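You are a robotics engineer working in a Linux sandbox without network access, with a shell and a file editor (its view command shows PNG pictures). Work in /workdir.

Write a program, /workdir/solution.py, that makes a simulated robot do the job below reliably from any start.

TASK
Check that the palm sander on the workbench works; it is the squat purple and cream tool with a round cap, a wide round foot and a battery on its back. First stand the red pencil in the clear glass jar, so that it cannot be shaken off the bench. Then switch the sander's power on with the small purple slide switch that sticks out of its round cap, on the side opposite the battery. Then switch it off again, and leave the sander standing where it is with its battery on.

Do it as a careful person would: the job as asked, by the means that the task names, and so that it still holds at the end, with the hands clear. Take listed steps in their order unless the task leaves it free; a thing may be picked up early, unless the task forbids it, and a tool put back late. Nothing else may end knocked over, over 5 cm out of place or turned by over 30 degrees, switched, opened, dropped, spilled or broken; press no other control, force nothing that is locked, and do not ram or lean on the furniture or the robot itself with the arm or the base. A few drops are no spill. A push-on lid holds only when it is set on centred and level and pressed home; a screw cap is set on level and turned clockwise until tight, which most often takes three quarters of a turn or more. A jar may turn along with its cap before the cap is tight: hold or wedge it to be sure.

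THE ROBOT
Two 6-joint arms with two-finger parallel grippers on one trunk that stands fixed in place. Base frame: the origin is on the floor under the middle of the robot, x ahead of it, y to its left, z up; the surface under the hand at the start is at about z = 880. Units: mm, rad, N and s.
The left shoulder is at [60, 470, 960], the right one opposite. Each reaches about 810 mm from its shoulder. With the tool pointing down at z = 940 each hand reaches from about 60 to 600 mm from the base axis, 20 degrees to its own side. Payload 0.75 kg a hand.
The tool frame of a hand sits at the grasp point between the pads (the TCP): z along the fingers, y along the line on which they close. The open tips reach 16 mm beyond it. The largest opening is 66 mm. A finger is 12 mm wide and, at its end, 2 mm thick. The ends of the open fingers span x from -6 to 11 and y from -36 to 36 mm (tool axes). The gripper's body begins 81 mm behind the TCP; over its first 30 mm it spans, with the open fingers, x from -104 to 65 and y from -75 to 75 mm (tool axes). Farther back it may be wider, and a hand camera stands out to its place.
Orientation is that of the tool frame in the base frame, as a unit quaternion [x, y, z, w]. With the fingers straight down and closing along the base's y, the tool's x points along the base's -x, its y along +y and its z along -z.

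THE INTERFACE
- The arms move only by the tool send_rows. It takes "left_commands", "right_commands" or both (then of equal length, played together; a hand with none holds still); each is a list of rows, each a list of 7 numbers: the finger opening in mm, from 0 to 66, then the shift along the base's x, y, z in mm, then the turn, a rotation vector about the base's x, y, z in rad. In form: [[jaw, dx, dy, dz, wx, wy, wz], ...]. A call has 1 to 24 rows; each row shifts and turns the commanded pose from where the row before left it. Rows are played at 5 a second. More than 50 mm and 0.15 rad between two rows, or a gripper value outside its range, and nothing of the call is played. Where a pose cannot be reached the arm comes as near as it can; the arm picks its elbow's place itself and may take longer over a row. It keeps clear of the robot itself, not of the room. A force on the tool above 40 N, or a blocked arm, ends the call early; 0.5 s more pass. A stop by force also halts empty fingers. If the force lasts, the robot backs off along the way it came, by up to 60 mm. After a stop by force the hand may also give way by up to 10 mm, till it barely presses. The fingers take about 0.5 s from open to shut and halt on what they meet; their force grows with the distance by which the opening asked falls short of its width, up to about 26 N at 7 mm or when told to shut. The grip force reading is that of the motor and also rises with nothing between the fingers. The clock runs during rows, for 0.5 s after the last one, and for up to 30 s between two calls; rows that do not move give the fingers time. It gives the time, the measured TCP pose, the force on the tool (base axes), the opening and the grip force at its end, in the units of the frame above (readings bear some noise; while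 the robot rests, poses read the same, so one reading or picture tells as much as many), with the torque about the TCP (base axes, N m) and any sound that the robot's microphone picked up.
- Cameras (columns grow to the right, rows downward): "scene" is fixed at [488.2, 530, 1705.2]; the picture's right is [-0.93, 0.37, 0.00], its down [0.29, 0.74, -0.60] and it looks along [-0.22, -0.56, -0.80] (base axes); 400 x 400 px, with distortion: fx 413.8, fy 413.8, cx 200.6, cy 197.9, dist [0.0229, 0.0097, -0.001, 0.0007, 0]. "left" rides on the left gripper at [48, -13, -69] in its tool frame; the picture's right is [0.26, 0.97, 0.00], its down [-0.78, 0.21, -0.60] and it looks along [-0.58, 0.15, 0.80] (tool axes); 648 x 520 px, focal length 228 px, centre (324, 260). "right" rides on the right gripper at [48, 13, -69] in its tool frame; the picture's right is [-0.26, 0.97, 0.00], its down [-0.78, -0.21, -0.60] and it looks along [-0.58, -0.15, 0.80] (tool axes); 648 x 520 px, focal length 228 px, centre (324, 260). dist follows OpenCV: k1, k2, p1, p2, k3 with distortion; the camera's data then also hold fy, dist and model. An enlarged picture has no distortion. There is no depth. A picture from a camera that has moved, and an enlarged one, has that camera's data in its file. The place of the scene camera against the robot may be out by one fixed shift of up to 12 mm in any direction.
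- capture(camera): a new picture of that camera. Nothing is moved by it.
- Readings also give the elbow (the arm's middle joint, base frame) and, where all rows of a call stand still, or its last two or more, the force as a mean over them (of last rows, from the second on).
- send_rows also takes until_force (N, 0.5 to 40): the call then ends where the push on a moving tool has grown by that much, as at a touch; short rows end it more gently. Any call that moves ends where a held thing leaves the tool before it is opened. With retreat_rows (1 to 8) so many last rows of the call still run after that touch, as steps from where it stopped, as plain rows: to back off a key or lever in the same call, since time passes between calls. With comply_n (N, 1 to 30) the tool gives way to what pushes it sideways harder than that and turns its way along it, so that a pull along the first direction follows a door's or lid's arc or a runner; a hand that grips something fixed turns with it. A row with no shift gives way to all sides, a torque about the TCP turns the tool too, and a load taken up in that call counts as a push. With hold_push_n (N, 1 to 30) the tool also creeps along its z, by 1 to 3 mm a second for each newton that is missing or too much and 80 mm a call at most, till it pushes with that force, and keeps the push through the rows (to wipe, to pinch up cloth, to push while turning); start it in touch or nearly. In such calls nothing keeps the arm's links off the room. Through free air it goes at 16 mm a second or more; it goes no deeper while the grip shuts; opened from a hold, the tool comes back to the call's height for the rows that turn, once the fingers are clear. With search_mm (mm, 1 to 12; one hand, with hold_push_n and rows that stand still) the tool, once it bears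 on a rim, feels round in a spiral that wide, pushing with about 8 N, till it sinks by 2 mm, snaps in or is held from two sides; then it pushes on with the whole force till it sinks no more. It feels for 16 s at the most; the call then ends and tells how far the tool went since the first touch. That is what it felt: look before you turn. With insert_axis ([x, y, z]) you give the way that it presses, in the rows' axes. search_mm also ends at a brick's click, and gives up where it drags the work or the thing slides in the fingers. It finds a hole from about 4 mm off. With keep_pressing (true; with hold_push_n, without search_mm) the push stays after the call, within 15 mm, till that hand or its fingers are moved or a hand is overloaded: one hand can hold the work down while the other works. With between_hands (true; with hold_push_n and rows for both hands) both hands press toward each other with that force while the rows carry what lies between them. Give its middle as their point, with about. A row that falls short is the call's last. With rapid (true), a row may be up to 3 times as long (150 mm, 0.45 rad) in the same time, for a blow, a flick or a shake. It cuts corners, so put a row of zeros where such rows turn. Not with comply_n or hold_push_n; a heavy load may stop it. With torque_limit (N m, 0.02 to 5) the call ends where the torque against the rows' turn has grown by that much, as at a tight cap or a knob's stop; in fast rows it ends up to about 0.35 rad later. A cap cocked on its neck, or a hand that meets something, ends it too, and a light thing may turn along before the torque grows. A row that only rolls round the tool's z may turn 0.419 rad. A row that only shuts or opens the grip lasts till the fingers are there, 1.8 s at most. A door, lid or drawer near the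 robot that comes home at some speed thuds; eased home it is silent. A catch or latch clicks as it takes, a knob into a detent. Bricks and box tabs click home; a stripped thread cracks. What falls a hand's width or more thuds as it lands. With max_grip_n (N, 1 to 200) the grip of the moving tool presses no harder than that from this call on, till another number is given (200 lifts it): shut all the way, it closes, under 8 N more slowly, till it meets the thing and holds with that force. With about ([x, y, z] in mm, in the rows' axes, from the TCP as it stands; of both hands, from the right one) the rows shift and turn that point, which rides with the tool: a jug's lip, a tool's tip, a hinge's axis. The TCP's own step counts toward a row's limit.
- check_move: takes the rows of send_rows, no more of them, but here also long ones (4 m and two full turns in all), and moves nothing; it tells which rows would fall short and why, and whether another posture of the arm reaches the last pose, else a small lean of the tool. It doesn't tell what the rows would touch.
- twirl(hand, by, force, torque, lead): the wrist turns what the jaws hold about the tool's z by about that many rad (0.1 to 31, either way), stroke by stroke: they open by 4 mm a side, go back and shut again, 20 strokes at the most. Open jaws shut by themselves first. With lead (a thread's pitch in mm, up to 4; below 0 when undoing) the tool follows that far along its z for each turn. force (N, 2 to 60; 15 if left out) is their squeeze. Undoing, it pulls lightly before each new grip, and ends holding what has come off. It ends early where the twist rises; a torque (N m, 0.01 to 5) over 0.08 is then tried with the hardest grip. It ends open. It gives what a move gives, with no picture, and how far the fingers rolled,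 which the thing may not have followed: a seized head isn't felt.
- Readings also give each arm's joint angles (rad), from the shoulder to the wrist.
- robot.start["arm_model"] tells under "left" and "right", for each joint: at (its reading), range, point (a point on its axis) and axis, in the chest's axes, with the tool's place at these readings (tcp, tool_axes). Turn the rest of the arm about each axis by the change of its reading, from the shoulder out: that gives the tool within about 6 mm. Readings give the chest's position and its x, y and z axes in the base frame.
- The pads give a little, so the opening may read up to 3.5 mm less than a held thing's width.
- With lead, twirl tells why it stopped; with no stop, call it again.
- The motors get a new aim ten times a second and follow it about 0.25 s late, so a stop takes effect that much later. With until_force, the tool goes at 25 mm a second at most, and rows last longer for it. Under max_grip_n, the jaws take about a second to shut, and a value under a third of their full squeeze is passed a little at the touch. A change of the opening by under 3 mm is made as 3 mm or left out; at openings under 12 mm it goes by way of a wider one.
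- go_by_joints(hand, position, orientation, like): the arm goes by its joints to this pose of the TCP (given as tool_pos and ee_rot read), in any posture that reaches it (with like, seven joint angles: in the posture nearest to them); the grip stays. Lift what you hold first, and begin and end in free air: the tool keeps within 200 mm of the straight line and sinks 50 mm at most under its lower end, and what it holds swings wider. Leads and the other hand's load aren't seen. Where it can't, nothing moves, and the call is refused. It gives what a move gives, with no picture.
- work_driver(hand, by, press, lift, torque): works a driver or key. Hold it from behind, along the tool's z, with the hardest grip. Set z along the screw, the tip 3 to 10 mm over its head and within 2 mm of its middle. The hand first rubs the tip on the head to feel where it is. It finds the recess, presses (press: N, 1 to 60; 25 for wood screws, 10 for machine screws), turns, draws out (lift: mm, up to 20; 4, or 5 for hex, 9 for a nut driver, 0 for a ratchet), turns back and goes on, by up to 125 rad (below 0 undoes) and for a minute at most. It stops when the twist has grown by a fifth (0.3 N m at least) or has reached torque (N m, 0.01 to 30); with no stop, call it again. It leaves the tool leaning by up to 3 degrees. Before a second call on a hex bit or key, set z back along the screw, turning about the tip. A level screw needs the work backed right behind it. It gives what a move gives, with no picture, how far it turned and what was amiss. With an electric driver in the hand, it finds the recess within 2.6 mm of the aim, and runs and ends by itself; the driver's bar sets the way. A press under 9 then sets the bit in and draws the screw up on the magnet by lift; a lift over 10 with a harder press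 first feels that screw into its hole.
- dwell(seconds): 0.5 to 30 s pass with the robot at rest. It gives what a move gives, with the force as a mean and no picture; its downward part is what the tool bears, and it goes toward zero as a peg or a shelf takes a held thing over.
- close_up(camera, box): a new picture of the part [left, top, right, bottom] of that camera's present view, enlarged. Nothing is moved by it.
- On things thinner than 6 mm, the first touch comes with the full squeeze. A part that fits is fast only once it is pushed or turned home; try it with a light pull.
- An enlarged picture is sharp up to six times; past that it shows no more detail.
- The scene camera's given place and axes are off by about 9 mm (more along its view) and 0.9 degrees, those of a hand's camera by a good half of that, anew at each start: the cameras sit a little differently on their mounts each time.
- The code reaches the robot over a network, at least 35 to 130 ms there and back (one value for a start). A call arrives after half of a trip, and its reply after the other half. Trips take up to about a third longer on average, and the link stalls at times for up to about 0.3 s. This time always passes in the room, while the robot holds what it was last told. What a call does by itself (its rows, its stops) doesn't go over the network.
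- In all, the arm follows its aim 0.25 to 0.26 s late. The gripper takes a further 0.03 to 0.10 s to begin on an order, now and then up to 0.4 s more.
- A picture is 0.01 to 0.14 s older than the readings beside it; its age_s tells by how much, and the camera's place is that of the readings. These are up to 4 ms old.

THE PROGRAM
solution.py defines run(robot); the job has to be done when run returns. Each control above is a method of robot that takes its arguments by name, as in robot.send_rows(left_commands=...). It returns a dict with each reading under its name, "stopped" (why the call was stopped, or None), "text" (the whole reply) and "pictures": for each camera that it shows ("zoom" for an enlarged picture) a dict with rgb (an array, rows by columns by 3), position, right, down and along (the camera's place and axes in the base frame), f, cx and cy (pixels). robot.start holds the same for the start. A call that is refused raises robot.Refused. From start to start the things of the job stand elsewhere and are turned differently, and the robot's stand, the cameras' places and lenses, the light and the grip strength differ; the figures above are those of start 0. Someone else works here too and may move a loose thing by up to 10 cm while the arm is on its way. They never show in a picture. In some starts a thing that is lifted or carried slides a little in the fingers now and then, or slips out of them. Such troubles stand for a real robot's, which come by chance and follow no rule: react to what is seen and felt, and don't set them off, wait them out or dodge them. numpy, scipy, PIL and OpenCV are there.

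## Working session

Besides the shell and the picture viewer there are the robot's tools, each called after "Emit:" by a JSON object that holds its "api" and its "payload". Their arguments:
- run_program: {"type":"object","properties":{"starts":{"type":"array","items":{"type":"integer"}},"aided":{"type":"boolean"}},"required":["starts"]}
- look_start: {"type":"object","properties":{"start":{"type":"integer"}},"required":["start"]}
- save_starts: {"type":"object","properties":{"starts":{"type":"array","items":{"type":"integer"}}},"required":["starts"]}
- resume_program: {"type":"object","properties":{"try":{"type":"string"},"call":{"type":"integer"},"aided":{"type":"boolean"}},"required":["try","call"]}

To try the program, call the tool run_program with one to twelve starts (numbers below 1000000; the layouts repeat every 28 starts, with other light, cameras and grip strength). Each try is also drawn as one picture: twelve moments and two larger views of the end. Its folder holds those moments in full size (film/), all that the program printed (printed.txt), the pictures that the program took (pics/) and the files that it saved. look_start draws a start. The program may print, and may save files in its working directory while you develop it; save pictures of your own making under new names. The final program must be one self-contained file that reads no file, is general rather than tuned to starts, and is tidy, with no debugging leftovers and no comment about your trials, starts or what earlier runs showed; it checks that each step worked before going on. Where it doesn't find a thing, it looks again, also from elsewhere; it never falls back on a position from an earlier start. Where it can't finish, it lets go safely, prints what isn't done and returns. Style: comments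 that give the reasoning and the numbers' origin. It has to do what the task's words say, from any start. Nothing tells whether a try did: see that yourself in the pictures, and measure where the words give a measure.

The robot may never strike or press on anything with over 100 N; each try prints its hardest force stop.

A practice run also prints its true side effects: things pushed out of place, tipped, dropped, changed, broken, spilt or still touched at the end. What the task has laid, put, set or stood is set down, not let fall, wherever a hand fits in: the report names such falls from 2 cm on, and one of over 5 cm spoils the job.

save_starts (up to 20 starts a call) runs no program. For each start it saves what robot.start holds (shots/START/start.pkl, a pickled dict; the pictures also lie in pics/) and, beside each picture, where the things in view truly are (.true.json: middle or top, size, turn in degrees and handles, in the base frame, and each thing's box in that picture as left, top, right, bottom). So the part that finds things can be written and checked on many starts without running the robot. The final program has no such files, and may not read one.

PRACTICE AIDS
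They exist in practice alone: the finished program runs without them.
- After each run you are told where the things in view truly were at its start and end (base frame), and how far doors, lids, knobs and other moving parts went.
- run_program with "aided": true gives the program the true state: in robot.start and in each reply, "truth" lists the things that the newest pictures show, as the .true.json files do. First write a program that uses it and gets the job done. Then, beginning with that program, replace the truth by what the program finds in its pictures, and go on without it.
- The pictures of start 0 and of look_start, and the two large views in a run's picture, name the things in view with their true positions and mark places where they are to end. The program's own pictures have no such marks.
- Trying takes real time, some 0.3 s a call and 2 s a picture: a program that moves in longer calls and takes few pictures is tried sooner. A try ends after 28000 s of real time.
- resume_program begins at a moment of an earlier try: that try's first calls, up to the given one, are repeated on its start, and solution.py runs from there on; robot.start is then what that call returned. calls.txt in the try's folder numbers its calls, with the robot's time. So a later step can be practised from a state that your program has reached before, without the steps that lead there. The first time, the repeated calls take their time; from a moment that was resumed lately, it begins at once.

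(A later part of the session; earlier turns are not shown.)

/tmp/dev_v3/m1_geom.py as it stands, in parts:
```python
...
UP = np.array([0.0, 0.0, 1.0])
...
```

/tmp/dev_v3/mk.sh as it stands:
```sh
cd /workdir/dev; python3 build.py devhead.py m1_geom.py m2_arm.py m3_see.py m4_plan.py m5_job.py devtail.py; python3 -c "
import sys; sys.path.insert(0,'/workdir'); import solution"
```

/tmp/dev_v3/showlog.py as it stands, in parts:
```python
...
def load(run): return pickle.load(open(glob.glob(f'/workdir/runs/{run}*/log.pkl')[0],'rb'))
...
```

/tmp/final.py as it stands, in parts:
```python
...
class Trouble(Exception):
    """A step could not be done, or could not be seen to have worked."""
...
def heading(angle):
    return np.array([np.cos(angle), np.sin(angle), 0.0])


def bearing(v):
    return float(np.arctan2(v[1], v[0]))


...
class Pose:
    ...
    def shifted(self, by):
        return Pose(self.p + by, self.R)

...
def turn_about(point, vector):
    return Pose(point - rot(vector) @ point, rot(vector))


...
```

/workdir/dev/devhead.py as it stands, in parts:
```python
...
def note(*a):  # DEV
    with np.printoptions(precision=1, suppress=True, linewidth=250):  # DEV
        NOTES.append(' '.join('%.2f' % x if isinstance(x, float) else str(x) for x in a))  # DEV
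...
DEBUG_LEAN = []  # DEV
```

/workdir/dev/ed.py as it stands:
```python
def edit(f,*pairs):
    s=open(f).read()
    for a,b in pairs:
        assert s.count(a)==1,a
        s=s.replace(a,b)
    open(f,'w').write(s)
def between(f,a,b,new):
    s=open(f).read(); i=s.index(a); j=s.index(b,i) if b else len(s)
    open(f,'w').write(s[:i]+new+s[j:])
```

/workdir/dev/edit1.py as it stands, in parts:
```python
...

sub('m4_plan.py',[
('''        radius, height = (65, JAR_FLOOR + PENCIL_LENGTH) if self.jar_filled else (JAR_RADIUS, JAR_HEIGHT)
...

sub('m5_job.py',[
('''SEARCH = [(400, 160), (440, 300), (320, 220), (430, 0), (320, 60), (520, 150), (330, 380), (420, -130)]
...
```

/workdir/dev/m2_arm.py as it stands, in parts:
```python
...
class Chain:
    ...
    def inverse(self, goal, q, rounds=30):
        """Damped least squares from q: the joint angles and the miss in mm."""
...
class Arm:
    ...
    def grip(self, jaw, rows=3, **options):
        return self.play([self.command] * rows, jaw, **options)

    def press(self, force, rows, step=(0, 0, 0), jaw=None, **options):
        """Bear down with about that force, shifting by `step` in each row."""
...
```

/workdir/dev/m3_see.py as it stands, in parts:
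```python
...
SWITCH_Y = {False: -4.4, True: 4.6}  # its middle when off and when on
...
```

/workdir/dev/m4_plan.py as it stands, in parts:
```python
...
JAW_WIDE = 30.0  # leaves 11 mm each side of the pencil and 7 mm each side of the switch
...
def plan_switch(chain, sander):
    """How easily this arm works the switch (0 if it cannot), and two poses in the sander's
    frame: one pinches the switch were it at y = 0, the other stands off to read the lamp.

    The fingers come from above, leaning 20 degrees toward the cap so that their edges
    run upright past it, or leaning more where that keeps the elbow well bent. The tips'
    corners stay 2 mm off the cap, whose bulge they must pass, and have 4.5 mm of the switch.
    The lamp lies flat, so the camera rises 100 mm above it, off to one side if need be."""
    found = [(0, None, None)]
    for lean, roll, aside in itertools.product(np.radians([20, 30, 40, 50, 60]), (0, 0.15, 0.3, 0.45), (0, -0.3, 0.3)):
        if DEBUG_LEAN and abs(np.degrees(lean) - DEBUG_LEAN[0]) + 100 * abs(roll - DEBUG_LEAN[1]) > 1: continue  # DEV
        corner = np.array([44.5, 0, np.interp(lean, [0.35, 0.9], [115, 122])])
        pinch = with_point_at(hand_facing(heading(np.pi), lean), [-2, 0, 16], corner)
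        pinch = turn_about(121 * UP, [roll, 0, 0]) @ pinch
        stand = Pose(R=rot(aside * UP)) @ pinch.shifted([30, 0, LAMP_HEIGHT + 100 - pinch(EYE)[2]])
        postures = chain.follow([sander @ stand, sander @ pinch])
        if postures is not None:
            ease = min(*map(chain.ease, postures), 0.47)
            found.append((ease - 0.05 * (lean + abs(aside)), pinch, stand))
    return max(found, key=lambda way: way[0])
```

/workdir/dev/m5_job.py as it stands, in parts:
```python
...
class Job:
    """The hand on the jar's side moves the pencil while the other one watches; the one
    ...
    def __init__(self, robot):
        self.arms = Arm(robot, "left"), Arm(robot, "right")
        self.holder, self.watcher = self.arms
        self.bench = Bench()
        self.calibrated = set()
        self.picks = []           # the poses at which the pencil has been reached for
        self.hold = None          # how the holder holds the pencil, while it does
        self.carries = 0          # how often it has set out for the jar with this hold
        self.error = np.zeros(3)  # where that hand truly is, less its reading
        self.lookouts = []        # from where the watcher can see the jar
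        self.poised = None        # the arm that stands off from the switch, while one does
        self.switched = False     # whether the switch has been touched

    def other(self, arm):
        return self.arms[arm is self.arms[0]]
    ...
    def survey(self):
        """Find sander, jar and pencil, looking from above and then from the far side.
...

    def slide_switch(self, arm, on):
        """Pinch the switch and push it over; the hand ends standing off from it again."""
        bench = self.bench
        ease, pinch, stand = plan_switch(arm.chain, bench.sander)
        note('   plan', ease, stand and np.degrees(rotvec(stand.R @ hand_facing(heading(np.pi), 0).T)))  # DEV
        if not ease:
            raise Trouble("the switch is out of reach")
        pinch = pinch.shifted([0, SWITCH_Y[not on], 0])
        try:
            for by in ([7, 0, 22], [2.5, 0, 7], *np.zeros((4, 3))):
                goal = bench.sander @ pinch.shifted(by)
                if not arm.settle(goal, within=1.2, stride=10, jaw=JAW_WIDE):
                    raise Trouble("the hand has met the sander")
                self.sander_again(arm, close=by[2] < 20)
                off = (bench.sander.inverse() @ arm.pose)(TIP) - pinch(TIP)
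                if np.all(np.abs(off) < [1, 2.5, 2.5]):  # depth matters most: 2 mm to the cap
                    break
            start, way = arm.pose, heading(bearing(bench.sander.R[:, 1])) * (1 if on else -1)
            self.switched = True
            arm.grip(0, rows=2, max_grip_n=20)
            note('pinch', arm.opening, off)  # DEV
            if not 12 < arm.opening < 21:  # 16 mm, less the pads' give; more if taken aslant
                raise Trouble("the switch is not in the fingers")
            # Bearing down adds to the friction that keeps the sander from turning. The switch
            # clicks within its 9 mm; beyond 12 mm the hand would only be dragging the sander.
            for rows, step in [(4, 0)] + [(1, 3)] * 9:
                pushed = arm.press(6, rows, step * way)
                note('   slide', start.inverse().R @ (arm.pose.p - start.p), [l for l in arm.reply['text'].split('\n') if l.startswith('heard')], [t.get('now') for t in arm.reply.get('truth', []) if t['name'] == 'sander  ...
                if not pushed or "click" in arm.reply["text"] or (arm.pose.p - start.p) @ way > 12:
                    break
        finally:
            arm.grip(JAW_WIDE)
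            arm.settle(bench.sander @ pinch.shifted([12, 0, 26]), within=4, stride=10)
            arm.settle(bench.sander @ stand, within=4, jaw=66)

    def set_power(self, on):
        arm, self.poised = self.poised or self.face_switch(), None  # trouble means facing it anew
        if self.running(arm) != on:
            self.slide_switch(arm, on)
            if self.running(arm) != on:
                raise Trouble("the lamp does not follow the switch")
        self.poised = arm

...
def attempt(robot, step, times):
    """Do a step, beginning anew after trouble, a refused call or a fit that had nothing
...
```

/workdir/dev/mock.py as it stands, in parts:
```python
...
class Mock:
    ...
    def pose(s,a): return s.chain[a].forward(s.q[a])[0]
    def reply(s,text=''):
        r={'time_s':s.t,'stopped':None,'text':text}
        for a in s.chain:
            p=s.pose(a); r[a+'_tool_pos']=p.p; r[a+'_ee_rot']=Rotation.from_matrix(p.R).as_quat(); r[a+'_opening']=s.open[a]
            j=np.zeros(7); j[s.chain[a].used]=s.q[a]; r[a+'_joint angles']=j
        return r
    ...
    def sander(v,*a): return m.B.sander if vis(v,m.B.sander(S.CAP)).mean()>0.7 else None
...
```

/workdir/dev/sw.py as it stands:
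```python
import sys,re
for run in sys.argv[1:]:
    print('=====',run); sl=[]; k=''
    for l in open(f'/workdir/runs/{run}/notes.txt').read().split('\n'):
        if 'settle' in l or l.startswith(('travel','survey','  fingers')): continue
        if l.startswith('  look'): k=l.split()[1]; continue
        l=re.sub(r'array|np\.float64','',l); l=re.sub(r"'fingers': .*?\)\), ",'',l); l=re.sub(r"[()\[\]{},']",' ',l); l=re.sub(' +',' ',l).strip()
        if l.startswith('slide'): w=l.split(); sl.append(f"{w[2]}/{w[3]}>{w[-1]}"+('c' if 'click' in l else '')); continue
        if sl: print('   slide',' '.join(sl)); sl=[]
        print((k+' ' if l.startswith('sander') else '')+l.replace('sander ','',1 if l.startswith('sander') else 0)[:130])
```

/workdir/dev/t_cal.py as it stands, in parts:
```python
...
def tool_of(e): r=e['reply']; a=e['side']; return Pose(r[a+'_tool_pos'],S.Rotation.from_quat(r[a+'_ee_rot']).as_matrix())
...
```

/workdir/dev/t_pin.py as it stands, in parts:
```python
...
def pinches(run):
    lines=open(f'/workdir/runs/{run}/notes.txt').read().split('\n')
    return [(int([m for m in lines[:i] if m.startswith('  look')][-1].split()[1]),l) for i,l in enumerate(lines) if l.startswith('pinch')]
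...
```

```bash
cd /workdir/dev; cat t_cal.py | head -20; cat t_near.py | head -40; cat > t_creep.py <<'E'
from t_pin import *
for run in sys.argv[1:]:
    L=pickle.load(open(f'/workdir/runs/{run}/log.pkl','rb')); 
    for k,l in pinches(run):
        t=tool_of(L[k]); print(run,k,l,np.round(t.inverse()(L[k]['pic']['position']),2),L[k]['pic'].get('age_s'))
E
python3 t_creep.py 027_start151 | head -20; ls ../runs/027_start151; grep -n "pinch" -B6 ../runs/027_start151/notes.txt | sed -n 1,30p
```

```text
import sys, pickle, re, numpy as np, cv2
sys.path.insert(0,'/workdir')
import solution as S
from solution import Pose,TIP
from lampshow import view_of
def tool_of(e): r=e['reply']; a=e['side']; return Pose(r[a+'_tool_pos'],S.Rotation.from_quat(r[a+'_ee_rot']).as_matrix())
def sights_of(L,side):
    out=[]
    for e in [e for e in L if e['tag']=='calib' and e['side']==side][-2:]:
        v=view_of(e); v.pose=tool_of(e).inverse()@v.pose; v.hidden[:]=0; out.append((v,e['reply'][side+'_opening']))
    return out
if __name__=='__main__':
  ims=[]
  for run in sys.argv[1:]:
    L=pickle.load(open(f'/workdir/runs/{run}/log.pkl','rb')); si=sights_of(L,'right'); f=S.fit_fingers(si); print(run,S.DEBUG['fingers'],[o for _,o in si])
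    for v,o in si:
        im=(255*(v.rgb/255.)**0.6).astype(np.uint8)
        parts=[(S.finger_points(o,side,[16,-20])-TIP,True) for side in(1,-1)]; pose=f@Pose(TIP)
        pts,n=S.outline(v,pose,parts); pts=pts[pts[:,2]>-26]
        for p in v.pixel(pose(pts)): cv2.circle(im,tuple(p.round().astype(int)),1,(0,255,0),-1)
import sys, pickle, re, numpy as np, cv2
sys.path.insert(0,'/workdir')
import solution as S
from lampshow import view_of
def noted(run):
    lines=open(f'/workdir/runs/{run}/notes.txt').read().split('\n'); R={}
    for i,l in enumerate(lines):
        if l.startswith('   sander (') :
            k=int([m for m in lines[:i] if m.startswith('  look')][-1].split()[1]); n=[float(x) for x in re.findall(r'-?\d+\.\d*',l)]
            R[k]=S.Pose(n[:3],S.rot(np.radians(n[3:6])))
    return R
def overlay(v,s,size=(500,400)):
    v.pm=S.ramp(v.purple,0,.06); k=size[0]/v.rgb.shape[1]
    im=cv2.resize(v.rgb,None,fx=k,fy=k,interpolation=cv2.INTER_AREA); im=(255*(im/255.)**0.7).astype(np.uint8)
    _,pts,n,off=S.trace_edges(v,v.pm,s,*S.outline(v,s,S.SANDER),12)
    for p,nn,o in zip(v.pixel(s(pts)),n,off):
        a=(p+.5)*k-.5
        if np.isfinite(o): cv2.line(im,tuple(a.round().astype(int)),tuple((a+o*nn*k).round().astype(int)),(255,0,0),1)
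        cv2.circle(im,tuple(a.round().astype(int)),1,(0,255,0) if np.isfinite(o) else (0,100,255),-1)
    out=np.zeros((size[1],size[0],3),np.uint8); h=min(size[1],im.shape[0]); out[:h,:im.shape[1]]=im[:h,:size[0]]; return out
if __name__=='__main__':
    ims=[]
    for a in sys.argv[1:]:
        run,ks=a.split(':'); L=pickle.load(open(f'/workdir/runs/{run}/log.pkl','rb')); R=noted(run)
        for k in map(int,ks.split(',')):
            im=overlay(view_of(L[k]),R.get(k) or R[max(j for j in R if j<k)]); cv2.putText(im,f'{run[-3:]} {k}',(3,14),0,0.5,(255,255,0),1); ims.append(im)
    while len(ims)%3: ims.append(ims[0]*0)
    cv2.imwrite('/workdir/pics/m.png',np.vstack([np.hstack(ims[k:k+3]) for k in range(0,len(ims),3)])[...,::-1])
027_start151 13 pinch 0.00 [-0.3 -1.   1.7] [ 49.57  12.76 -69.08] 0.025
027_start151 18 pinch 17.50 [0.1 0.  0.1] [ 49.56  12.66 -69.32] 0.046
027_start151 24 pinch 16.70 [ 0.2  0.5 -1.2] [ 49.5   12.83 -69.46] 0.048
027_start151 31 pinch 16.70 [ 0.2  0.3 -1. ] [ 49.34  12.79 -69.77] 0.02
027_start151 38 pinch 0.00 [ 0.4 -0.1 -0.8] [ 49.52  12.85 -69.26] 0.016
027_start151 44 pinch 0.00 [ 0.4  0.6 -0.7] [ 49.3   12.3  -69.89] 0.033
027_start151 49 pinch 0.00 [0.8 0.4 0.7] [ 49.53  12.46 -69.38] 0.045
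027_start151 55 pinch 0.00 [0.3 0.3 1.4] [ 49.59  12.83 -69.61] 0.036
027_start151 61 pinch 15.20 [-0.3 -1.2 -0.9] [ 49.51  12.33 -70.04] 0.035
027_start151 68 pinch 15.20 [ 0.5 -0.8 -0.2] [ 49.42  12.21 -69.89] 0.024
027_start151 74 pinch 15.20 [-0.1 -0.5 -0.2] [ 49.61  12.38 -69.82] 0.038
027_start151 81 pinch 0.00 [ 0.4 -0.4  1. ] [ 49.55  12.71 -69.65] 0.017
027_start151 86 pinch 0.00 [0.3 0.7 0.7] [ 49.31  13.24 -69.62] 0.025
027_start151 91 pinch 0.00 [-0.4  0.2 -0.6] [ 49.47  12.92 -69.9 ] 0.018
027_start151 98 pinch 0.00 [-0.5  0.4  2.3] [ 49.6   13.3  -69.54] 0.028
027_start151 103 pinch 19.00 [-0.4 -0.4 -1.5] [ 49.62  12.88 -69.29] 0.03
calls.txt
film
film.png
log.pkl
notes.txt
pics
printed.txt
solution.py
58-      settle right [2.1 0.7 8.3] 0.76
59-      settle right [-0.1 -0.2 -2.5] 0.26
60-      settle right [-1.1  0.4  1.6] 0.48
61-  look 13 sander right t 61.00 [ 539.8  -84.3 1010.5] open 30.00
62-   sander (array([547. , -31.4, 878.7]), array([ -0.9,   0.4, -91.2]), 'tip', array([ 48.6,  -3.5, 116.7])) {'share': 0.78}
63-STOPPED 62.90 [ 542.8  -87.6 1010.9] stopped in row 2 (right hand): the held thing left the tool; the comma
64:pinch 0.00 [-0.3 -1.   1.7]
--
88-  look 17 sander right t 81.90 [ 541.8  -86.3 1016.4] open 30.00
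89-   sander (array([547.7, -31.5, 878.7]), array([ -0.9,   0.4, -90.6]), 'tip', array([ 50.3,  -2.8, 122.6])) {'share': 0.81}
90-      settle right [ 0.7 -1.7 -2.1] 0.49
91-      settle right [-0.1  0.   0.3] 0.17
92-  look 18 sander right t 84.40 [ 541.8  -84.8 1009.1] open 30.00
93-   sander (array([547.6, -31.4, 878.9]), array([ -0.9,   0.4, -90.6]), 'tip', array([ 48.9,  -2.5, 115.1])) {'share': 0.82}
94:pinch 17.50 [0.1 0.  0.1]
--
126-   sander (array([547.6, -31.3, 879. ]), array([ -0.9,   0.4, -90.8]), 'tip', array([ 48.7,   5.9, 112.5])) {'share': 0.81}
127-      settle right [-0.6 -0.3 -1.4] 0.43
128-      settle right [0.2 0.1 2.4] 0.40
129-      settle right [ 0.2 -0.1 -1.1] 0.21
130-  look 24 sander right t 114.70 [ 550.8  -84.9 1007.9] open 30.00
131-   sander (array([547.3, -31.2, 879.1]), array([ -1. ,   0.4, -90.8]), 'tip', array([ 49.1,   6.9, 113.8])) {'share': 0.83}
132:pinch 16.70 [ 0.2  0.5 -1.2]
--
172-      settle right [ 1.5  0.4 -1.7] 0.25
173-      settle right [-1.8 -1.2 -7.9] 0.70
174-      settle right [0.5 0.9 5.5] 0.54
175-      settle right [ 0.1 -0.2 -0.8] 0.25
176-  look 31 sander right t 149.00 [ 554.6  -85.2 1008.1] open 30.40
177-   sander (array([549.4, -31.8, 879.1]), array([ -1. ,   0.3, -88.9]), 'tip', array([ 49.1,   6.8, 114. ])) {'share': 0.83}
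```

```bash
cd /workdir/dev; for r in 027_start123 027_start128 025_start123 025_start128; do echo $r; python3 sw.py $r | grep -E "^(LEAN|pinch|   slide)" | cut -c1-100 | paste -sd' ' | sed 's/LEAN/\nLEAN/g; s/pinch/\n   pinch/g' | head -16; done; grep -h "fingers" ../runs/02[57]_start1*/notes.txt | grep "^  fingers"
```

```text
027_start123

LEAN 30 0.3 
   pinch 17.70 0.7 -0.4 -0.6    slide -0.9/0.5>0.3 -0.9/0.4>0.4 -1.4/0.3>0.5 -4.9/1.3>4.2 -8.8/2.9>8.9c 
   pinch 17.70 0.3 0.5 0.3    slide 0./0.1>9.0 0.9/-0.4>8.6 3.8/-1.3>5.3 7.9/-2.3>0.9c 
LEAN 40 0.15 
   pinch 16.00 0.1 0.5 -1.2    slide -0.6/1.1>0.4 -0.4/0.9>0.4 -1.7/1.3>1.2 -5.5/1.5>5.4 -9.3/2.3>9.0c 
   pinch 16.30 -0.3 -0.5 -0.3    slide 0.2/-0.2>8.9 1.1/-0.4>8.5 4.6/-0.5>4.9 8.8/-1.2>0.2c 
LEAN 50 0 
   pinch 15.00 -0.6 -0. 1.7    slide -0.3/-0.5>0.1 -0.4/-0.6>0.1 -1.6/-0.6>0.4 -4.1/-0.7>1.4 -7.5/-0.4>5.1 -11.5/-0.6>9.0c 
   pinch 15.00 -0.7 -0.2 -0.7    slide -1.8/-0.6>8.8 -0.2/-0.7>7.7 3.2/-0.6>4.6 6.7/-0.6>0.3c 
LEAN 40 0.3 
   pinch 17.00 0.7 -0.2 -1.1    slide -1.6/2.5>2.0 -1.7/2.6>2.2 -4.9/3.3>5.6 -8.1/4.2>9.0c 
   pinch 17.70 -0.1 1.4 0.3    slide -1.1/1.>9.0 -0.8/0.8>9.0 0.7/0.5>7.9 3.6/-0.4>4.6 7.5/-1.2>0.3c 
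LEAN 30 0.45 
   pinch 19.00 0. 0.4 -0.4    slide -1./0.9>0.3 -1./0.7>0.3 -1.2/0.8>0.2 -3.2/1.7>0.3 -5./2.5>0.5 -8.6/4.2>4.5 -11.8/5.8>8.7c 
   pinch 19.00 0.4 0.1 -0.6    slide -1.2/1.4>9.0 -0.7/1.1>9.0 0.2/0.9>8.5 3.5/-0.3>4.7 7.2/-2.1>0.2c
027_start128

LEAN 30 0.3 
   pinch 17.70 0.4 -0.5 -0.3    slide -1./1.7>2.0 -1./1.6>2.0 -2.5/2.>3.8 -6.7/3.1>8.1c 
   pinch 17.40 0.5 -0.6 0.7    slide 0.9/3.4>9.0 1.3/3.3>9.0 2./3.3>8.7 4.7/2.4>5.9 9.7/1.1>0.4c 
LEAN 40 0.15 
   pinch 16.10 -0.1 -0.8 -0.6    slide -1./2.4>1.4 -1./2.3>1.4 -2.9/2.7>3.5 -7.8/3.3>8.5c 
   pinch 15.80 0.4 -0.2 -0.5    slide 0.3/1.8>9.0 0.5/1.7>9.0 2./1.3>8.1 4.3/1.1>5.6 8.3/0.8>1.2 10.3/0.6>-0.0c 
LEAN 50 0 
   pinch 15.20 -0.3 0.5 1.    slide -1.2/0.5>0.7 -1.7/0.3>1.3 -5.7/0.5>5.6 -9.6/0.8>9.0c 
   pinch 15.20 -0.1 0.3 0.9    slide -1.7/1.1>9.0 -1.8/1.3>9.0 -1.1/1.1>8.8 0.6/1.2>7.5 4.2/1.3>3.7 7.7/1.1>0.0c 
LEAN 40 0.3 
   pinch 17.10 0.4 0.2 0.3    slide -0.5/2.6>2.6 -1.1/2.8>3.2 -4.2/3.5>6.8 -6.8/4.4>9.0c 
   pinch 17.70 -0.1 -0.2 0.8    slide -0.4/1.1>9.0 -0.2/1.>9.0 0.4/0.5>8.6 3.5/-0.>5.6 7.9/-1.3>0.6c 
LEAN 30 0.45 
   pinch 19.50 -0.2 0. 0.9    slide -1./1.6>2.2 -1./1.6>2.3 -3.1/2.6>4.5 -6.5/4.6>8.9c 
   pinch 18.90 -0.6 0.8 0.    slide -0.5/0.2>9.0 0./0.1>8.9 1.3/-0.3>7.6 3.5/-1.3>5.3 7.2/-2.6>0.9c
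025_start123

LEAN 70 
   pinch 15.30 -0.8 1.6 0.4    slide -0.4/-0.2>0.2 -0.5/-0.2>0.2 -2.2/-0.1>0.4 -5.7/-0.1>3.4 -10.2/-0.1>8.6c 
   pinch 15.00 -0.1 -0.3 -0.4    slide -1.5/-0.>6.7 -1.2/-0.2>6.4    slide 4.2/3.7>8.9c 
   pinch 15.00 0.8 1.1 1.2    slide -1.1/-0.7>7.9c 
   pinch 15.00 -0.1 1.2 1.1    slide -1.2/-0.5>8.5 -1.1/-0.4>8.6 1.2/-0.4>6.6 4.4/-0.3>3.3 7.7/-0.6>0.0c 
LEAN 60 
   pinch 15.00 -0.2 0.7 2.2    slide -0.7/-0.6>0.2 -0.9/-0.6>0.3 -4.2/-0.6>3.5 -8.3/-0.6>7.7 -10.3/-0.2>9.0c 
   pinch 15.00 -0.5 0.2 -1.6    slide -2.1/0.4>8.6 -1.4/-0.1>8.2 1.2/0.3>5.6 4.6/0.4>1.9 7.2/0.2>-0.0c 
LEAN 50 
   pinch 15.00 -0.3 1.5 -0.    slide -1.6/-0.8>0.9 -1.8/-0.8>1.0 -2.6/-0.5>0.8 -5.5/-0.4>3.4 -10.7/-0.4>8.9c 
   pinch 15.00 -0. -0.1 0.1    slide -1.9/0.1>9.0 -1.1/0.1>8.8 1.2/0.1>6.5 5.6/0.3>2.0 7.7/0.2>0.0c
025_start128

LEAN 70 
LEAN 60 
   pinch 15.20 0.6 -1.2 -0.7    slide -0.9/0.1>0.3 -1.1/0.1>0.4 -4.5/0.5>3.7 -9.6/0.6>9.0c 
   pinch 15.20 0.1 -0.9 -0.1    slide -0.8/0.1>8.3 0.8/-0.1>6.9 3.9/0.>3.5 7.3/-0.3>0.2c 
LEAN 50 
   pinch 15.80 0.7 -1.4 1.8    slide -2.3/-0.9>0.2 -2.4/-0.9>0.3 -3.1/-0.7>0.3 -6.1/-0.>0.3 -8.7/0.4>0.3 -11.1/0.9>0.3 -14.2/1.3 
   pinch 15.50 0.4 0.7 1.6    slide -0.6/-0.3>0.2 -0.5/-0.4>0.2 -1.5/0.2>0.3 -3.6/0.8>0.4 -5.6/1.1>0.4 -8.5/3.>0.4 -9.7/3.2>0.4 
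   pinch 15.20 0.1 0.5 -0.9    slide -0.8/0.9>0.4 -1.2/0.9>0.8 -5.6/1.2>5.6 -9.3/1.3>9.0c 
   pinch 15.20 -0.3 0.4 0.    slide 0.2/-0.2>8.7 1.6/-0.3>7.6 5.4/-0.4>3.4 8.7/-0.6>0.1c
  fingers (0.99, array([-1. ,  0.7,  8.2]), array([ 0.5,  0.2, -0.1]))
  fingers (1.0, array([-3.1,  0.7,  4.8]), array([-0.2, -0. , -0.5]))
  fingers (1.0, array([ 0.5, -5.5, -1. ]), array([0.7, 0.2, 0.2]))
  fingers (0.95, array([-1. ,  0.4,  7.9]), array([-0.5,  0.2, -0.9]))
  fingers (1.0, array([-3. ,  0.8,  4.9]), array([-0.4, -0. , -0.6]))
  fingers (1.0, array([ 0.2, -5.6, -0.9]), array([0.5, 0.2, 0. ]))
```

```bash
cd /workdir/dev; python3 - <<'E'
from ed import *
edit('m4_plan.py',
('''    for lean, roll, aside in itertools.product(np.radians([20, 30, 40, 50, 60]), (0, 0.15, 0.3, 0.45), (0, -0.3, 0.3)):
        if DEBUG_LEAN and abs(np.degrees(lean) - DEBUG_LEAN[0]) + 100 * abs(roll - DEBUG_LEAN[1]) > 1: continue  # DEV
''','''    for lean, aside in itertools.product(np.radians([20, 30, 40, 50, 60]), (0, -0.3, 0.3)):
        if DEBUG_LEAN and abs(np.degrees(lean) - DEBUG_LEAN[0]) > 1: continue  # DEV
'''),
('''        pinch = turn_about(121 * UP, [roll, 0, 0]) @ pinch
''',''))
edit('m5_job.py',
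('''        self.switched = False     # whether the switch has been touched
''','''        self.switched = False     # whether the switch has been touched
        self.deeper = 0           # how much nearer to the cap than planned to pinch it
'''),
('''        pinch = pinch.shifted([0, SWITCH_Y[not on], 0])
''','''        pinch = pinch.shifted([-self.deeper, SWITCH_Y[not on], 0])
'''))
between('m5_job.py','''            start, way = arm.pose, heading(bearing(bench.sander.R[:, 1]))''','''        finally:
            arm.grip(JAW_WIDE)''','''            note('off', off, self.deeper)  # DEV
            self.push_over(arm, heading(bearing(bench.sander.R[:, 1])) * (1 if on else -1))
''')
edit('m5_job.py',
('''    def slide_switch(self, arm, on):
        """Pinch the switch and push it over; the hand ends standing off from it again."""
''','''    def push_over(self, arm, way):
        """Pinch the switch and push it that way till it clicks. Bearing down meanwhile adds
        to the friction that keeps the sander from turning."""
        start, self.switched = arm.pose, True
        arm.grip(0, rows=2, max_grip_n=20)
        note('pinch', arm.opening, start.inverse().R @ (arm.pose.p - start.p))  # DEV
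        held = 12 < arm.opening < 18 and arm.press(6, 4)  # it is 16 mm wide, and the pads give
        note('   slide', start.inverse().R @ (arm.pose.p - start.p), [l for l in arm.reply['text'].split('\\n') if l.startswith('heard')], [t.get('now') for t in arm.reply.get('truth', []) if t['name'] == 'sander switch'])  # DEV
        for _ in range(9):
            held = held and arm.press(6, 1, 3 * way) and arm.opening > 12
            note('   slide', start.inverse().R @ (arm.pose.p - start.p), [l for l in arm.reply['text'].split('\\n') if l.startswith('heard')], [t.get('now') for t in arm.reply.get('truth', []) if t['name'] == 'sander switch'])  # DEV
            if not held:  # shut fingers had too little of it; wide ones have met the cap
                self.deeper = np.clip(self.deeper + (1 if arm.opening < 18 else -1), -1, 2)
                raise Trouble("the switch is not in the fingers")
            if "click" in arm.reply["text"]:
                return
            if (arm.pose.p - start.p) @ way > 12:  # it has 9 mm to go; now the sander is dragged
                self.deeper = max(self.deeper - 1, -1)
                return

    def slide_switch(self, arm, on):
        """Steer the fingers round the switch, work it, and stand off from it again."""
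'''))
E
sed -n '/def push_over/,/def set_power/p' m5_job.py | grep -v DEV; grep -n "left the tool" -A3 ../runs/027_start151/calls.txt | head -12; python3 - <<'E'
import pickle
E
grep -c . ../runs/027_start151/calls.txt; sed -n 1,5p ../runs/027_start151/calls.txt
```

```text
    def push_over(self, arm, way):
        """Pinch the switch and push it that way till it clicks. Bearing down meanwhile adds
        to the friction that keeps the sander from turning."""
        start, self.switched = arm.pose, True
        arm.grip(0, rows=2, max_grip_n=20)
        held = 12 < arm.opening < 18 and arm.press(6, 4)  # it is 16 mm wide, and the pads give
        for _ in range(9):
            held = held and arm.press(6, 1, 3 * way) and arm.opening > 12
            if not held:  # shut fingers had too little of it; wide ones have met the cap
                self.deeper = np.clip(self.deeper + (1 if arm.opening < 18 else -1), -1, 2)
                raise Trouble("the switch is not in the fingers")
            if "click" in arm.reply["text"]:
                return
            if (arm.pose.p - start.p) @ way > 12:  # it has 9 mm to go; now the sander is dragged
                self.deeper = max(self.deeper - 1, -1)
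                return

    def slide_switch(self, arm, on):
        """Steer the fingers round the switch, work it, and stand off from it again."""
        bench = self.bench
        ease, pinch, stand = plan_switch(arm.chain, bench.sander)
        if not ease:
            raise Trouble("the switch is out of reach")
        pinch = pinch.shifted([-self.deeper, SWITCH_Y[not on], 0])
        try:
            for by in ([7, 0, 22], [2.5, 0, 7], *np.zeros((4, 3))):
                goal = bench.sander @ pinch.shifted(by)
                if not arm.settle(goal, within=1.2, stride=10, jaw=JAW_WIDE):
                    raise Trouble("the hand has met the sander")
                self.sander_again(arm, close=by[2] < 20)
                off = (bench.sander.inverse() @ arm.pose)(TIP) - pinch(TIP)
                if np.all(np.abs(off) < [1, 2.5, 2.5]):  # depth matters most: 2 mm to the cap
                    break
            self.push_over(arm, heading(bearing(bench.sander.R[:, 1])) * (1 if on else -1))
        finally:
            arm.grip(JAW_WIDE)
            arm.settle(bench.sander @ pinch.shifted([12, 0, 26]), within=4, stride=10)
            arm.settle(bench.sander @ stand, within=4, jaw=66)

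    def set_power(self, on):
503
1 3.0 s send_rows
2 4.0 s send_rows
3 4.9 s send_rows
4 10.3 s send_rows
5 11.5 s send_rows
```

```bash
cd /workdir/dev; python3 - <<'E'
from ed import *
between('m5_job.py','''        held = 12 < arm.opening < 18 and''','''    def slide_switch(''','''        for rows, step in [(4, 0)] + [(1, 3)] * 9:
            # The switch is 16 mm wide. Fingers that shut further have too little of it to
            # hold; those that stay wider have met the cap. The next try allows for that.
            if not (12 < arm.opening < 18 and arm.press(6, rows, step * way)):
                self.deeper = np.clip(self.deeper + (1 if arm.opening < 18 else -1), -1, 2)
                raise Trouble("the switch is not in the fingers")
            note('   slide', start.inverse().R @ (arm.pose.p - start.p), [l for l in arm.reply['text'].split('\\n') if l.startswith('heard')], [t.get('now') for t in arm.reply.get('truth', []) if t['name'] == 'sander switch'])  # DEV
            if step and "click" in arm.reply["text"]:  # the pinch alone may make it click back
                return
            if (arm.pose.p - start.p) @ way > 12:  # it has 9 mm to go, so this drags the sander
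                self.deeper = max(self.deeper - 1, -1)
                return

''')
E
sh mk.sh; cat >> ../solution.py <<'E'
def _run(robot):
    job = Job(robot); job.survey()
    for k in range(3):
        note('LEAN', 'free'); job.poised = None; job.deeper = 0
        for on in (True, False): print(on, attempt(robot, lambda: job.set_power(on), 5))
E
tail -8 ../solution.py
```

```text
    except Exception: print(traceback.format_exc()[-900:])  # DEV
    print([n[:70] for n in NOTES if n.startswith(('TROUBLE', 'STOPPED'))][:8])  # DEV
    open('notes.txt', 'w').write('\n'.join(NOTES)); pickle.dump(LOG, open('log.pkl', 'wb'))  # DEV
def _run(robot):
    job = Job(robot); job.survey()
    for k in range(3):
        note('LEAN', 'free'); job.poised = None; job.deeper = 0
        for on in (True, False): print(on, attempt(robot, lambda: job.set_power(on), 5))
```

Emit:
{"api": "run_program", "payload": {"starts": [151,179,207], "aided": true}}

```text
start 151: the program ran to its end; ended at 221 s after 207 calls; force stops 0; side effects: none; picture: runs/028_start151/film.png
truly, at the start (base frame, mm): pencil middle [437.0, 103.0, 884.0], turned 99.0 degrees; glass brush jar middle [513.0, 271.0, 934.0], turned -40.0 degrees; sander switch middle [545.0, -75.0, 1002.0], slid to 0.0 (shut 0.0, open 9.0); four amp hour battery middle [550.0, 45.0, 972.0], turned -90.0 degrees; palm sander middle [552.0, -30.0, 951.0], turned -90.0 degrees; medium sanding disc middle [550.0, -30.0, 881.0], turned -90.0 degrees
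truly, at the end (base frame, mm): pencil middle [437.0, 103.0, 884.0], turned 99.0 degrees; glass brush jar middle [513.0, 271.0, 934.0], turned -40.0 degrees; sander switch middle [543.0, -76.0, 1002.0], slid to 0.0 (shut 0.0, open 9.0); palm sander middle [551.0, -32.0, 951.0], turned -91.0 degrees; four amp hour battery middle [550.0, 43.0, 972.0], turned -91.0 degrees; medium sanding disc middle [549.0, -32.0, 881.0], turned -91.0 degrees; purple driver bit middle [705.0, -134.0, 909.0], turned to -0.0 degrees (shut 0.0, open 360.0); purple driver trigger middle [761.0, -86.0, 911.0], slid to -0.0 (shut 0.0, open 8.0); purple driver direction switch middle [782.0, -100.0, 907.0], slid to -4.0 (shut -4.0, open 4.0); impact driver middle [786.0, -76.0, 915.0], turned -90.0 degrees; pencilled plywood panel middle [730.0, -300.0, 889.0], turned -92.0 degrees; four amp hour battery middle [779.0, 38.0, 917.0], turned -90.0 degrees; fourth cleat screw middle [692.0, 132.0, 909.0], slid to 8.0 (shut 0.0, open 8.0); middle workbench drawer middle [605.0, 0.0, 737.0], slid to 0.0 (shut 0.0, open 380.0); third cleat screw middle [692.0, 184.0, 909.0], slid to 8.0 (shut 0.0, open 8.0); pine cleat middle [692.0, 210.0, 894.0], turned -90.0 degrees
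truly, parts that move: sander switch slides from 0 (shut) to 9 (open) mm: 0 at the start, 0 to 9 on the way, 0 at the end; purple driver bit turns from 0 (shut) to 360 (open) degrees: -0 at the start, -0 to -0 on the way, -0 at the end; purple driver trigger slides from 0 (shut) to 8 (open) mm: -0 at the start, -0 to -0 on the way, -0 at the end; right workbench drawer slides from 0 (shut) to 380 (open) mm: 0 at the start, 0 to 0 on the way, 0 at the end; middle workbench drawer slides from 0 (shut) to 380 (open) mm: 0 at the start, 0 to 0 on the way, 0 at the end; fourth cleat screw slides from 0 (shut) to 8 (open) mm: 8 at the start, 8 to 8 on the way, 8 at the end; purple driver direction switch slides from -4 (shut) to 4 (open) mm: -4 at the start, -4 to -4 on the way, -4 at the end; third cleat screw slides from 0 (shut) to 8 (open) mm: 8 at the start, 8 to 8 on the way, 8 at the end
True None
False None
Setback: the switch is not in the fingers.
True None
False None
True None
False None
['STOPPED 120.10 [550.2 -91.8 995.3] stopped in row 1 (right hand): the ', 'TROUBLE the switch is not in the fingers']

start 179: the program ran to its end; ended at 227 s after 214 calls; force stops 0; side effects: none; picture: runs/028_start179/film.png
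truly, at the start (base frame, mm): pencil middle [437.0, 103.0, 884.0], turned 99.0 degrees; glass brush jar middle [513.0, 271.0, 934.0], turned -40.0 degrees; sander switch middle [546.0, -75.0, 1002.0], slid to 0.0 (shut 0.0, open 9.0); four amp hour battery middle [550.0, 45.0, 972.0], turned -90.0 degrees; palm sander middle [552.0, -30.0, 951.0], turned -90.0 degrees; medium sanding disc middle [550.0, -30.0, 881.0], turned -90.0 degrees
truly, at the end (base frame, mm): pencil middle [437.0, 103.0, 884.0], turned 99.0 degrees; glass brush jar middle [513.0, 271.0, 934.0], turned -40.0 degrees; sander switch middle [544.0, -77.0, 1002.0], slid to 0.0 (shut 0.0, open 9.0); palm sander middle [551.0, -32.0, 951.0], turned -91.0 degrees; four amp hour battery middle [550.0, 43.0, 972.0], turned -91.0 degrees; medium sanding disc middle [549.0, -32.0, 881.0], turned -91.0 degrees; purple driver bit middle [705.0, -134.0, 909.0], turned to -0.0 degrees (shut 0.0, open 360.0); purple driver trigger middle [761.0, -86.0, 911.0], slid to -0.0 (shut 0.0, open 8.0); purple driver direction switch middle [782.0, -99.0, 907.0], slid to -4.0 (shut -4.0, open 4.0); impact driver middle [786.0, -76.0, 915.0], turned -90.0 degrees; four amp hour battery middle [779.0, 38.0, 917.0], turned -90.0 degrees; fourth cleat screw middle [692.0, 132.0, 909.0], slid to 8.0 (shut 0.0, open 8.0); third cleat screw middle [692.0, 184.0, 909.0], slid to 8.0 (shut 0.0, open 8.0); middle workbench drawer middle [605.0, 0.0, 737.0], slid to 0.0 (shut 0.0, open 380.0); pine cleat middle [692.0, 210.0, 894.0], turned -90.0 degrees; second cleat screw middle [692.0, 236.0, 909.0], slid to 8.0 (shut 0.0, open 8.0)
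truly, parts that move: sander switch slides from 0 (shut) to 9 (open) mm: 0 at the start, 0 to 9 on the way, 0 at the end; purple driver bit turns from 0 (shut) to 360 (open) degrees: -0 at the start, -0 to -0 on the way, -0 at the end; purple driver trigger slides from 0 (shut) to 8 (open) mm: -0 at the start, -0 to -0 on the way, -0 at the end; right workbench drawer slides from 0 (shut) to 380 (open) mm: 0 at the start, 0 to 0 on the way, 0 at the end; middle workbench drawer slides from 0 (shut) to 380 (open) mm: 0 at the start, 0 to 0 on the way, 0 at the end; purple driver direction switch slides from -4 (shut) to 4 (open) mm: -4 at the start, -4 to -4 on the way, -4 at the end; fourth cleat screw slides from 0 (shut) to 8 (open) mm: 8 at the start, 8 to 8 on the way, 8 at the end; third cleat screw slides from 0 (shut) to 8 (open) mm: 8 at the start, 8 to 8 on the way, 8 at the end
True None
False None
True None
False None
True None
False None
[]

start 207: the program ran to its end; ended at 241 s after 231 calls; force stops 0; side effects: none; picture: runs/028_start207/film.png
truly, at the start (base frame, mm): pencil middle [437.0, 103.0, 884.0], turned 99.0 degrees; glass brush jar middle [513.0, 271.0, 934.0], turned -40.0 degrees; sander switch middle [546.0, -75.0, 1002.0], slid to 0.0 (shut 0.0, open 9.0); four amp hour battery middle [550.0, 45.0, 972.0], turned -90.0 degrees; palm sander middle [552.0, -30.0, 951.0], turned -90.0 degrees; medium sanding disc middle [550.0, -30.0, 881.0], turned -90.0 degrees
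truly, at the end (base frame, mm): pencil middle [437.0, 103.0, 884.0], turned 99.0 degrees; glass brush jar middle [513.0, 271.0, 934.0], turned -40.0 degrees; sander switch middle [543.0, -78.0, 1002.0], slid to 0.0 (shut 0.0, open 9.0); palm sander middle [551.0, -34.0, 951.0], turned -91.0 degrees; four amp hour battery middle [551.0, 41.0, 972.0], turned -91.0 degrees; medium sanding disc middle [549.0, -34.0, 881.0], turned -91.0 degrees; purple driver bit middle [705.0, -134.0, 909.0], turned to -0.0 degrees (shut 0.0, open 360.0); purple driver trigger middle [761.0, -86.0, 911.0], slid to -0.0 (shut 0.0, open 8.0); purple driver direction switch middle [782.0, -99.0, 907.0], slid to -4.0 (shut -4.0, open 4.0); impact driver middle [786.0, -76.0, 915.0], turned -90.0 degrees; four amp hour battery middle [779.0, 38.0, 917.0], turned -90.0 degrees; pencilled plywood panel middle [730.0, -300.0, 889.0], turned -92.0 degrees; fourth cleat screw middle [692.0, 132.0, 909.0], slid to 8.0 (shut 0.0, open 8.0); middle workbench drawer middle [605.0, 0.0, 737.0], slid to 0.0 (shut 0.0, open 380.0); third cleat screw middle [692.0, 184.0, 909.0], slid to 8.0 (shut 0.0, open 8.0); pine cleat middle [692.0, 210.0, 894.0], turned -90.0 degrees
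truly, parts that move: sander switch slides from 0 (shut) to 9 (open) mm: 0 at the start, 0 to 9 on the way, 0 at the end; purple driver bit turns from 0 (shut) to 360 (open) degrees: -0 at the start, -0 to -0 on the way, -0 at the end; purple driver trigger slides from 0 (shut) to 8 (open) mm: -0 at the start, -0 to -0 on the way, -0 at the end; right workbench drawer slides from 0 (shut) to 380 (open) mm: 0 at the start, 0 to 0 on the way, 0 at the end; middle workbench drawer slides from 0 (shut) to 380 (open) mm: 0 at the start, 0 to 0 on the way, 0 at the end; purple driver direction switch slides from -4 (shut) to 4 (open) mm: -4 at the start, -4 to -4 on the way, -4 at the end; fourth cleat screw slides from 0 (shut) to 8 (open) mm: 8 at the start, 8 to 8 on the way, 8 at the end; third cleat screw slides from 0 (shut) to 8 (open) mm: 8 at the start, 8 to 8 on the way, 8 at the end
True None
False None
True None
False None
True None
False None
[]
```

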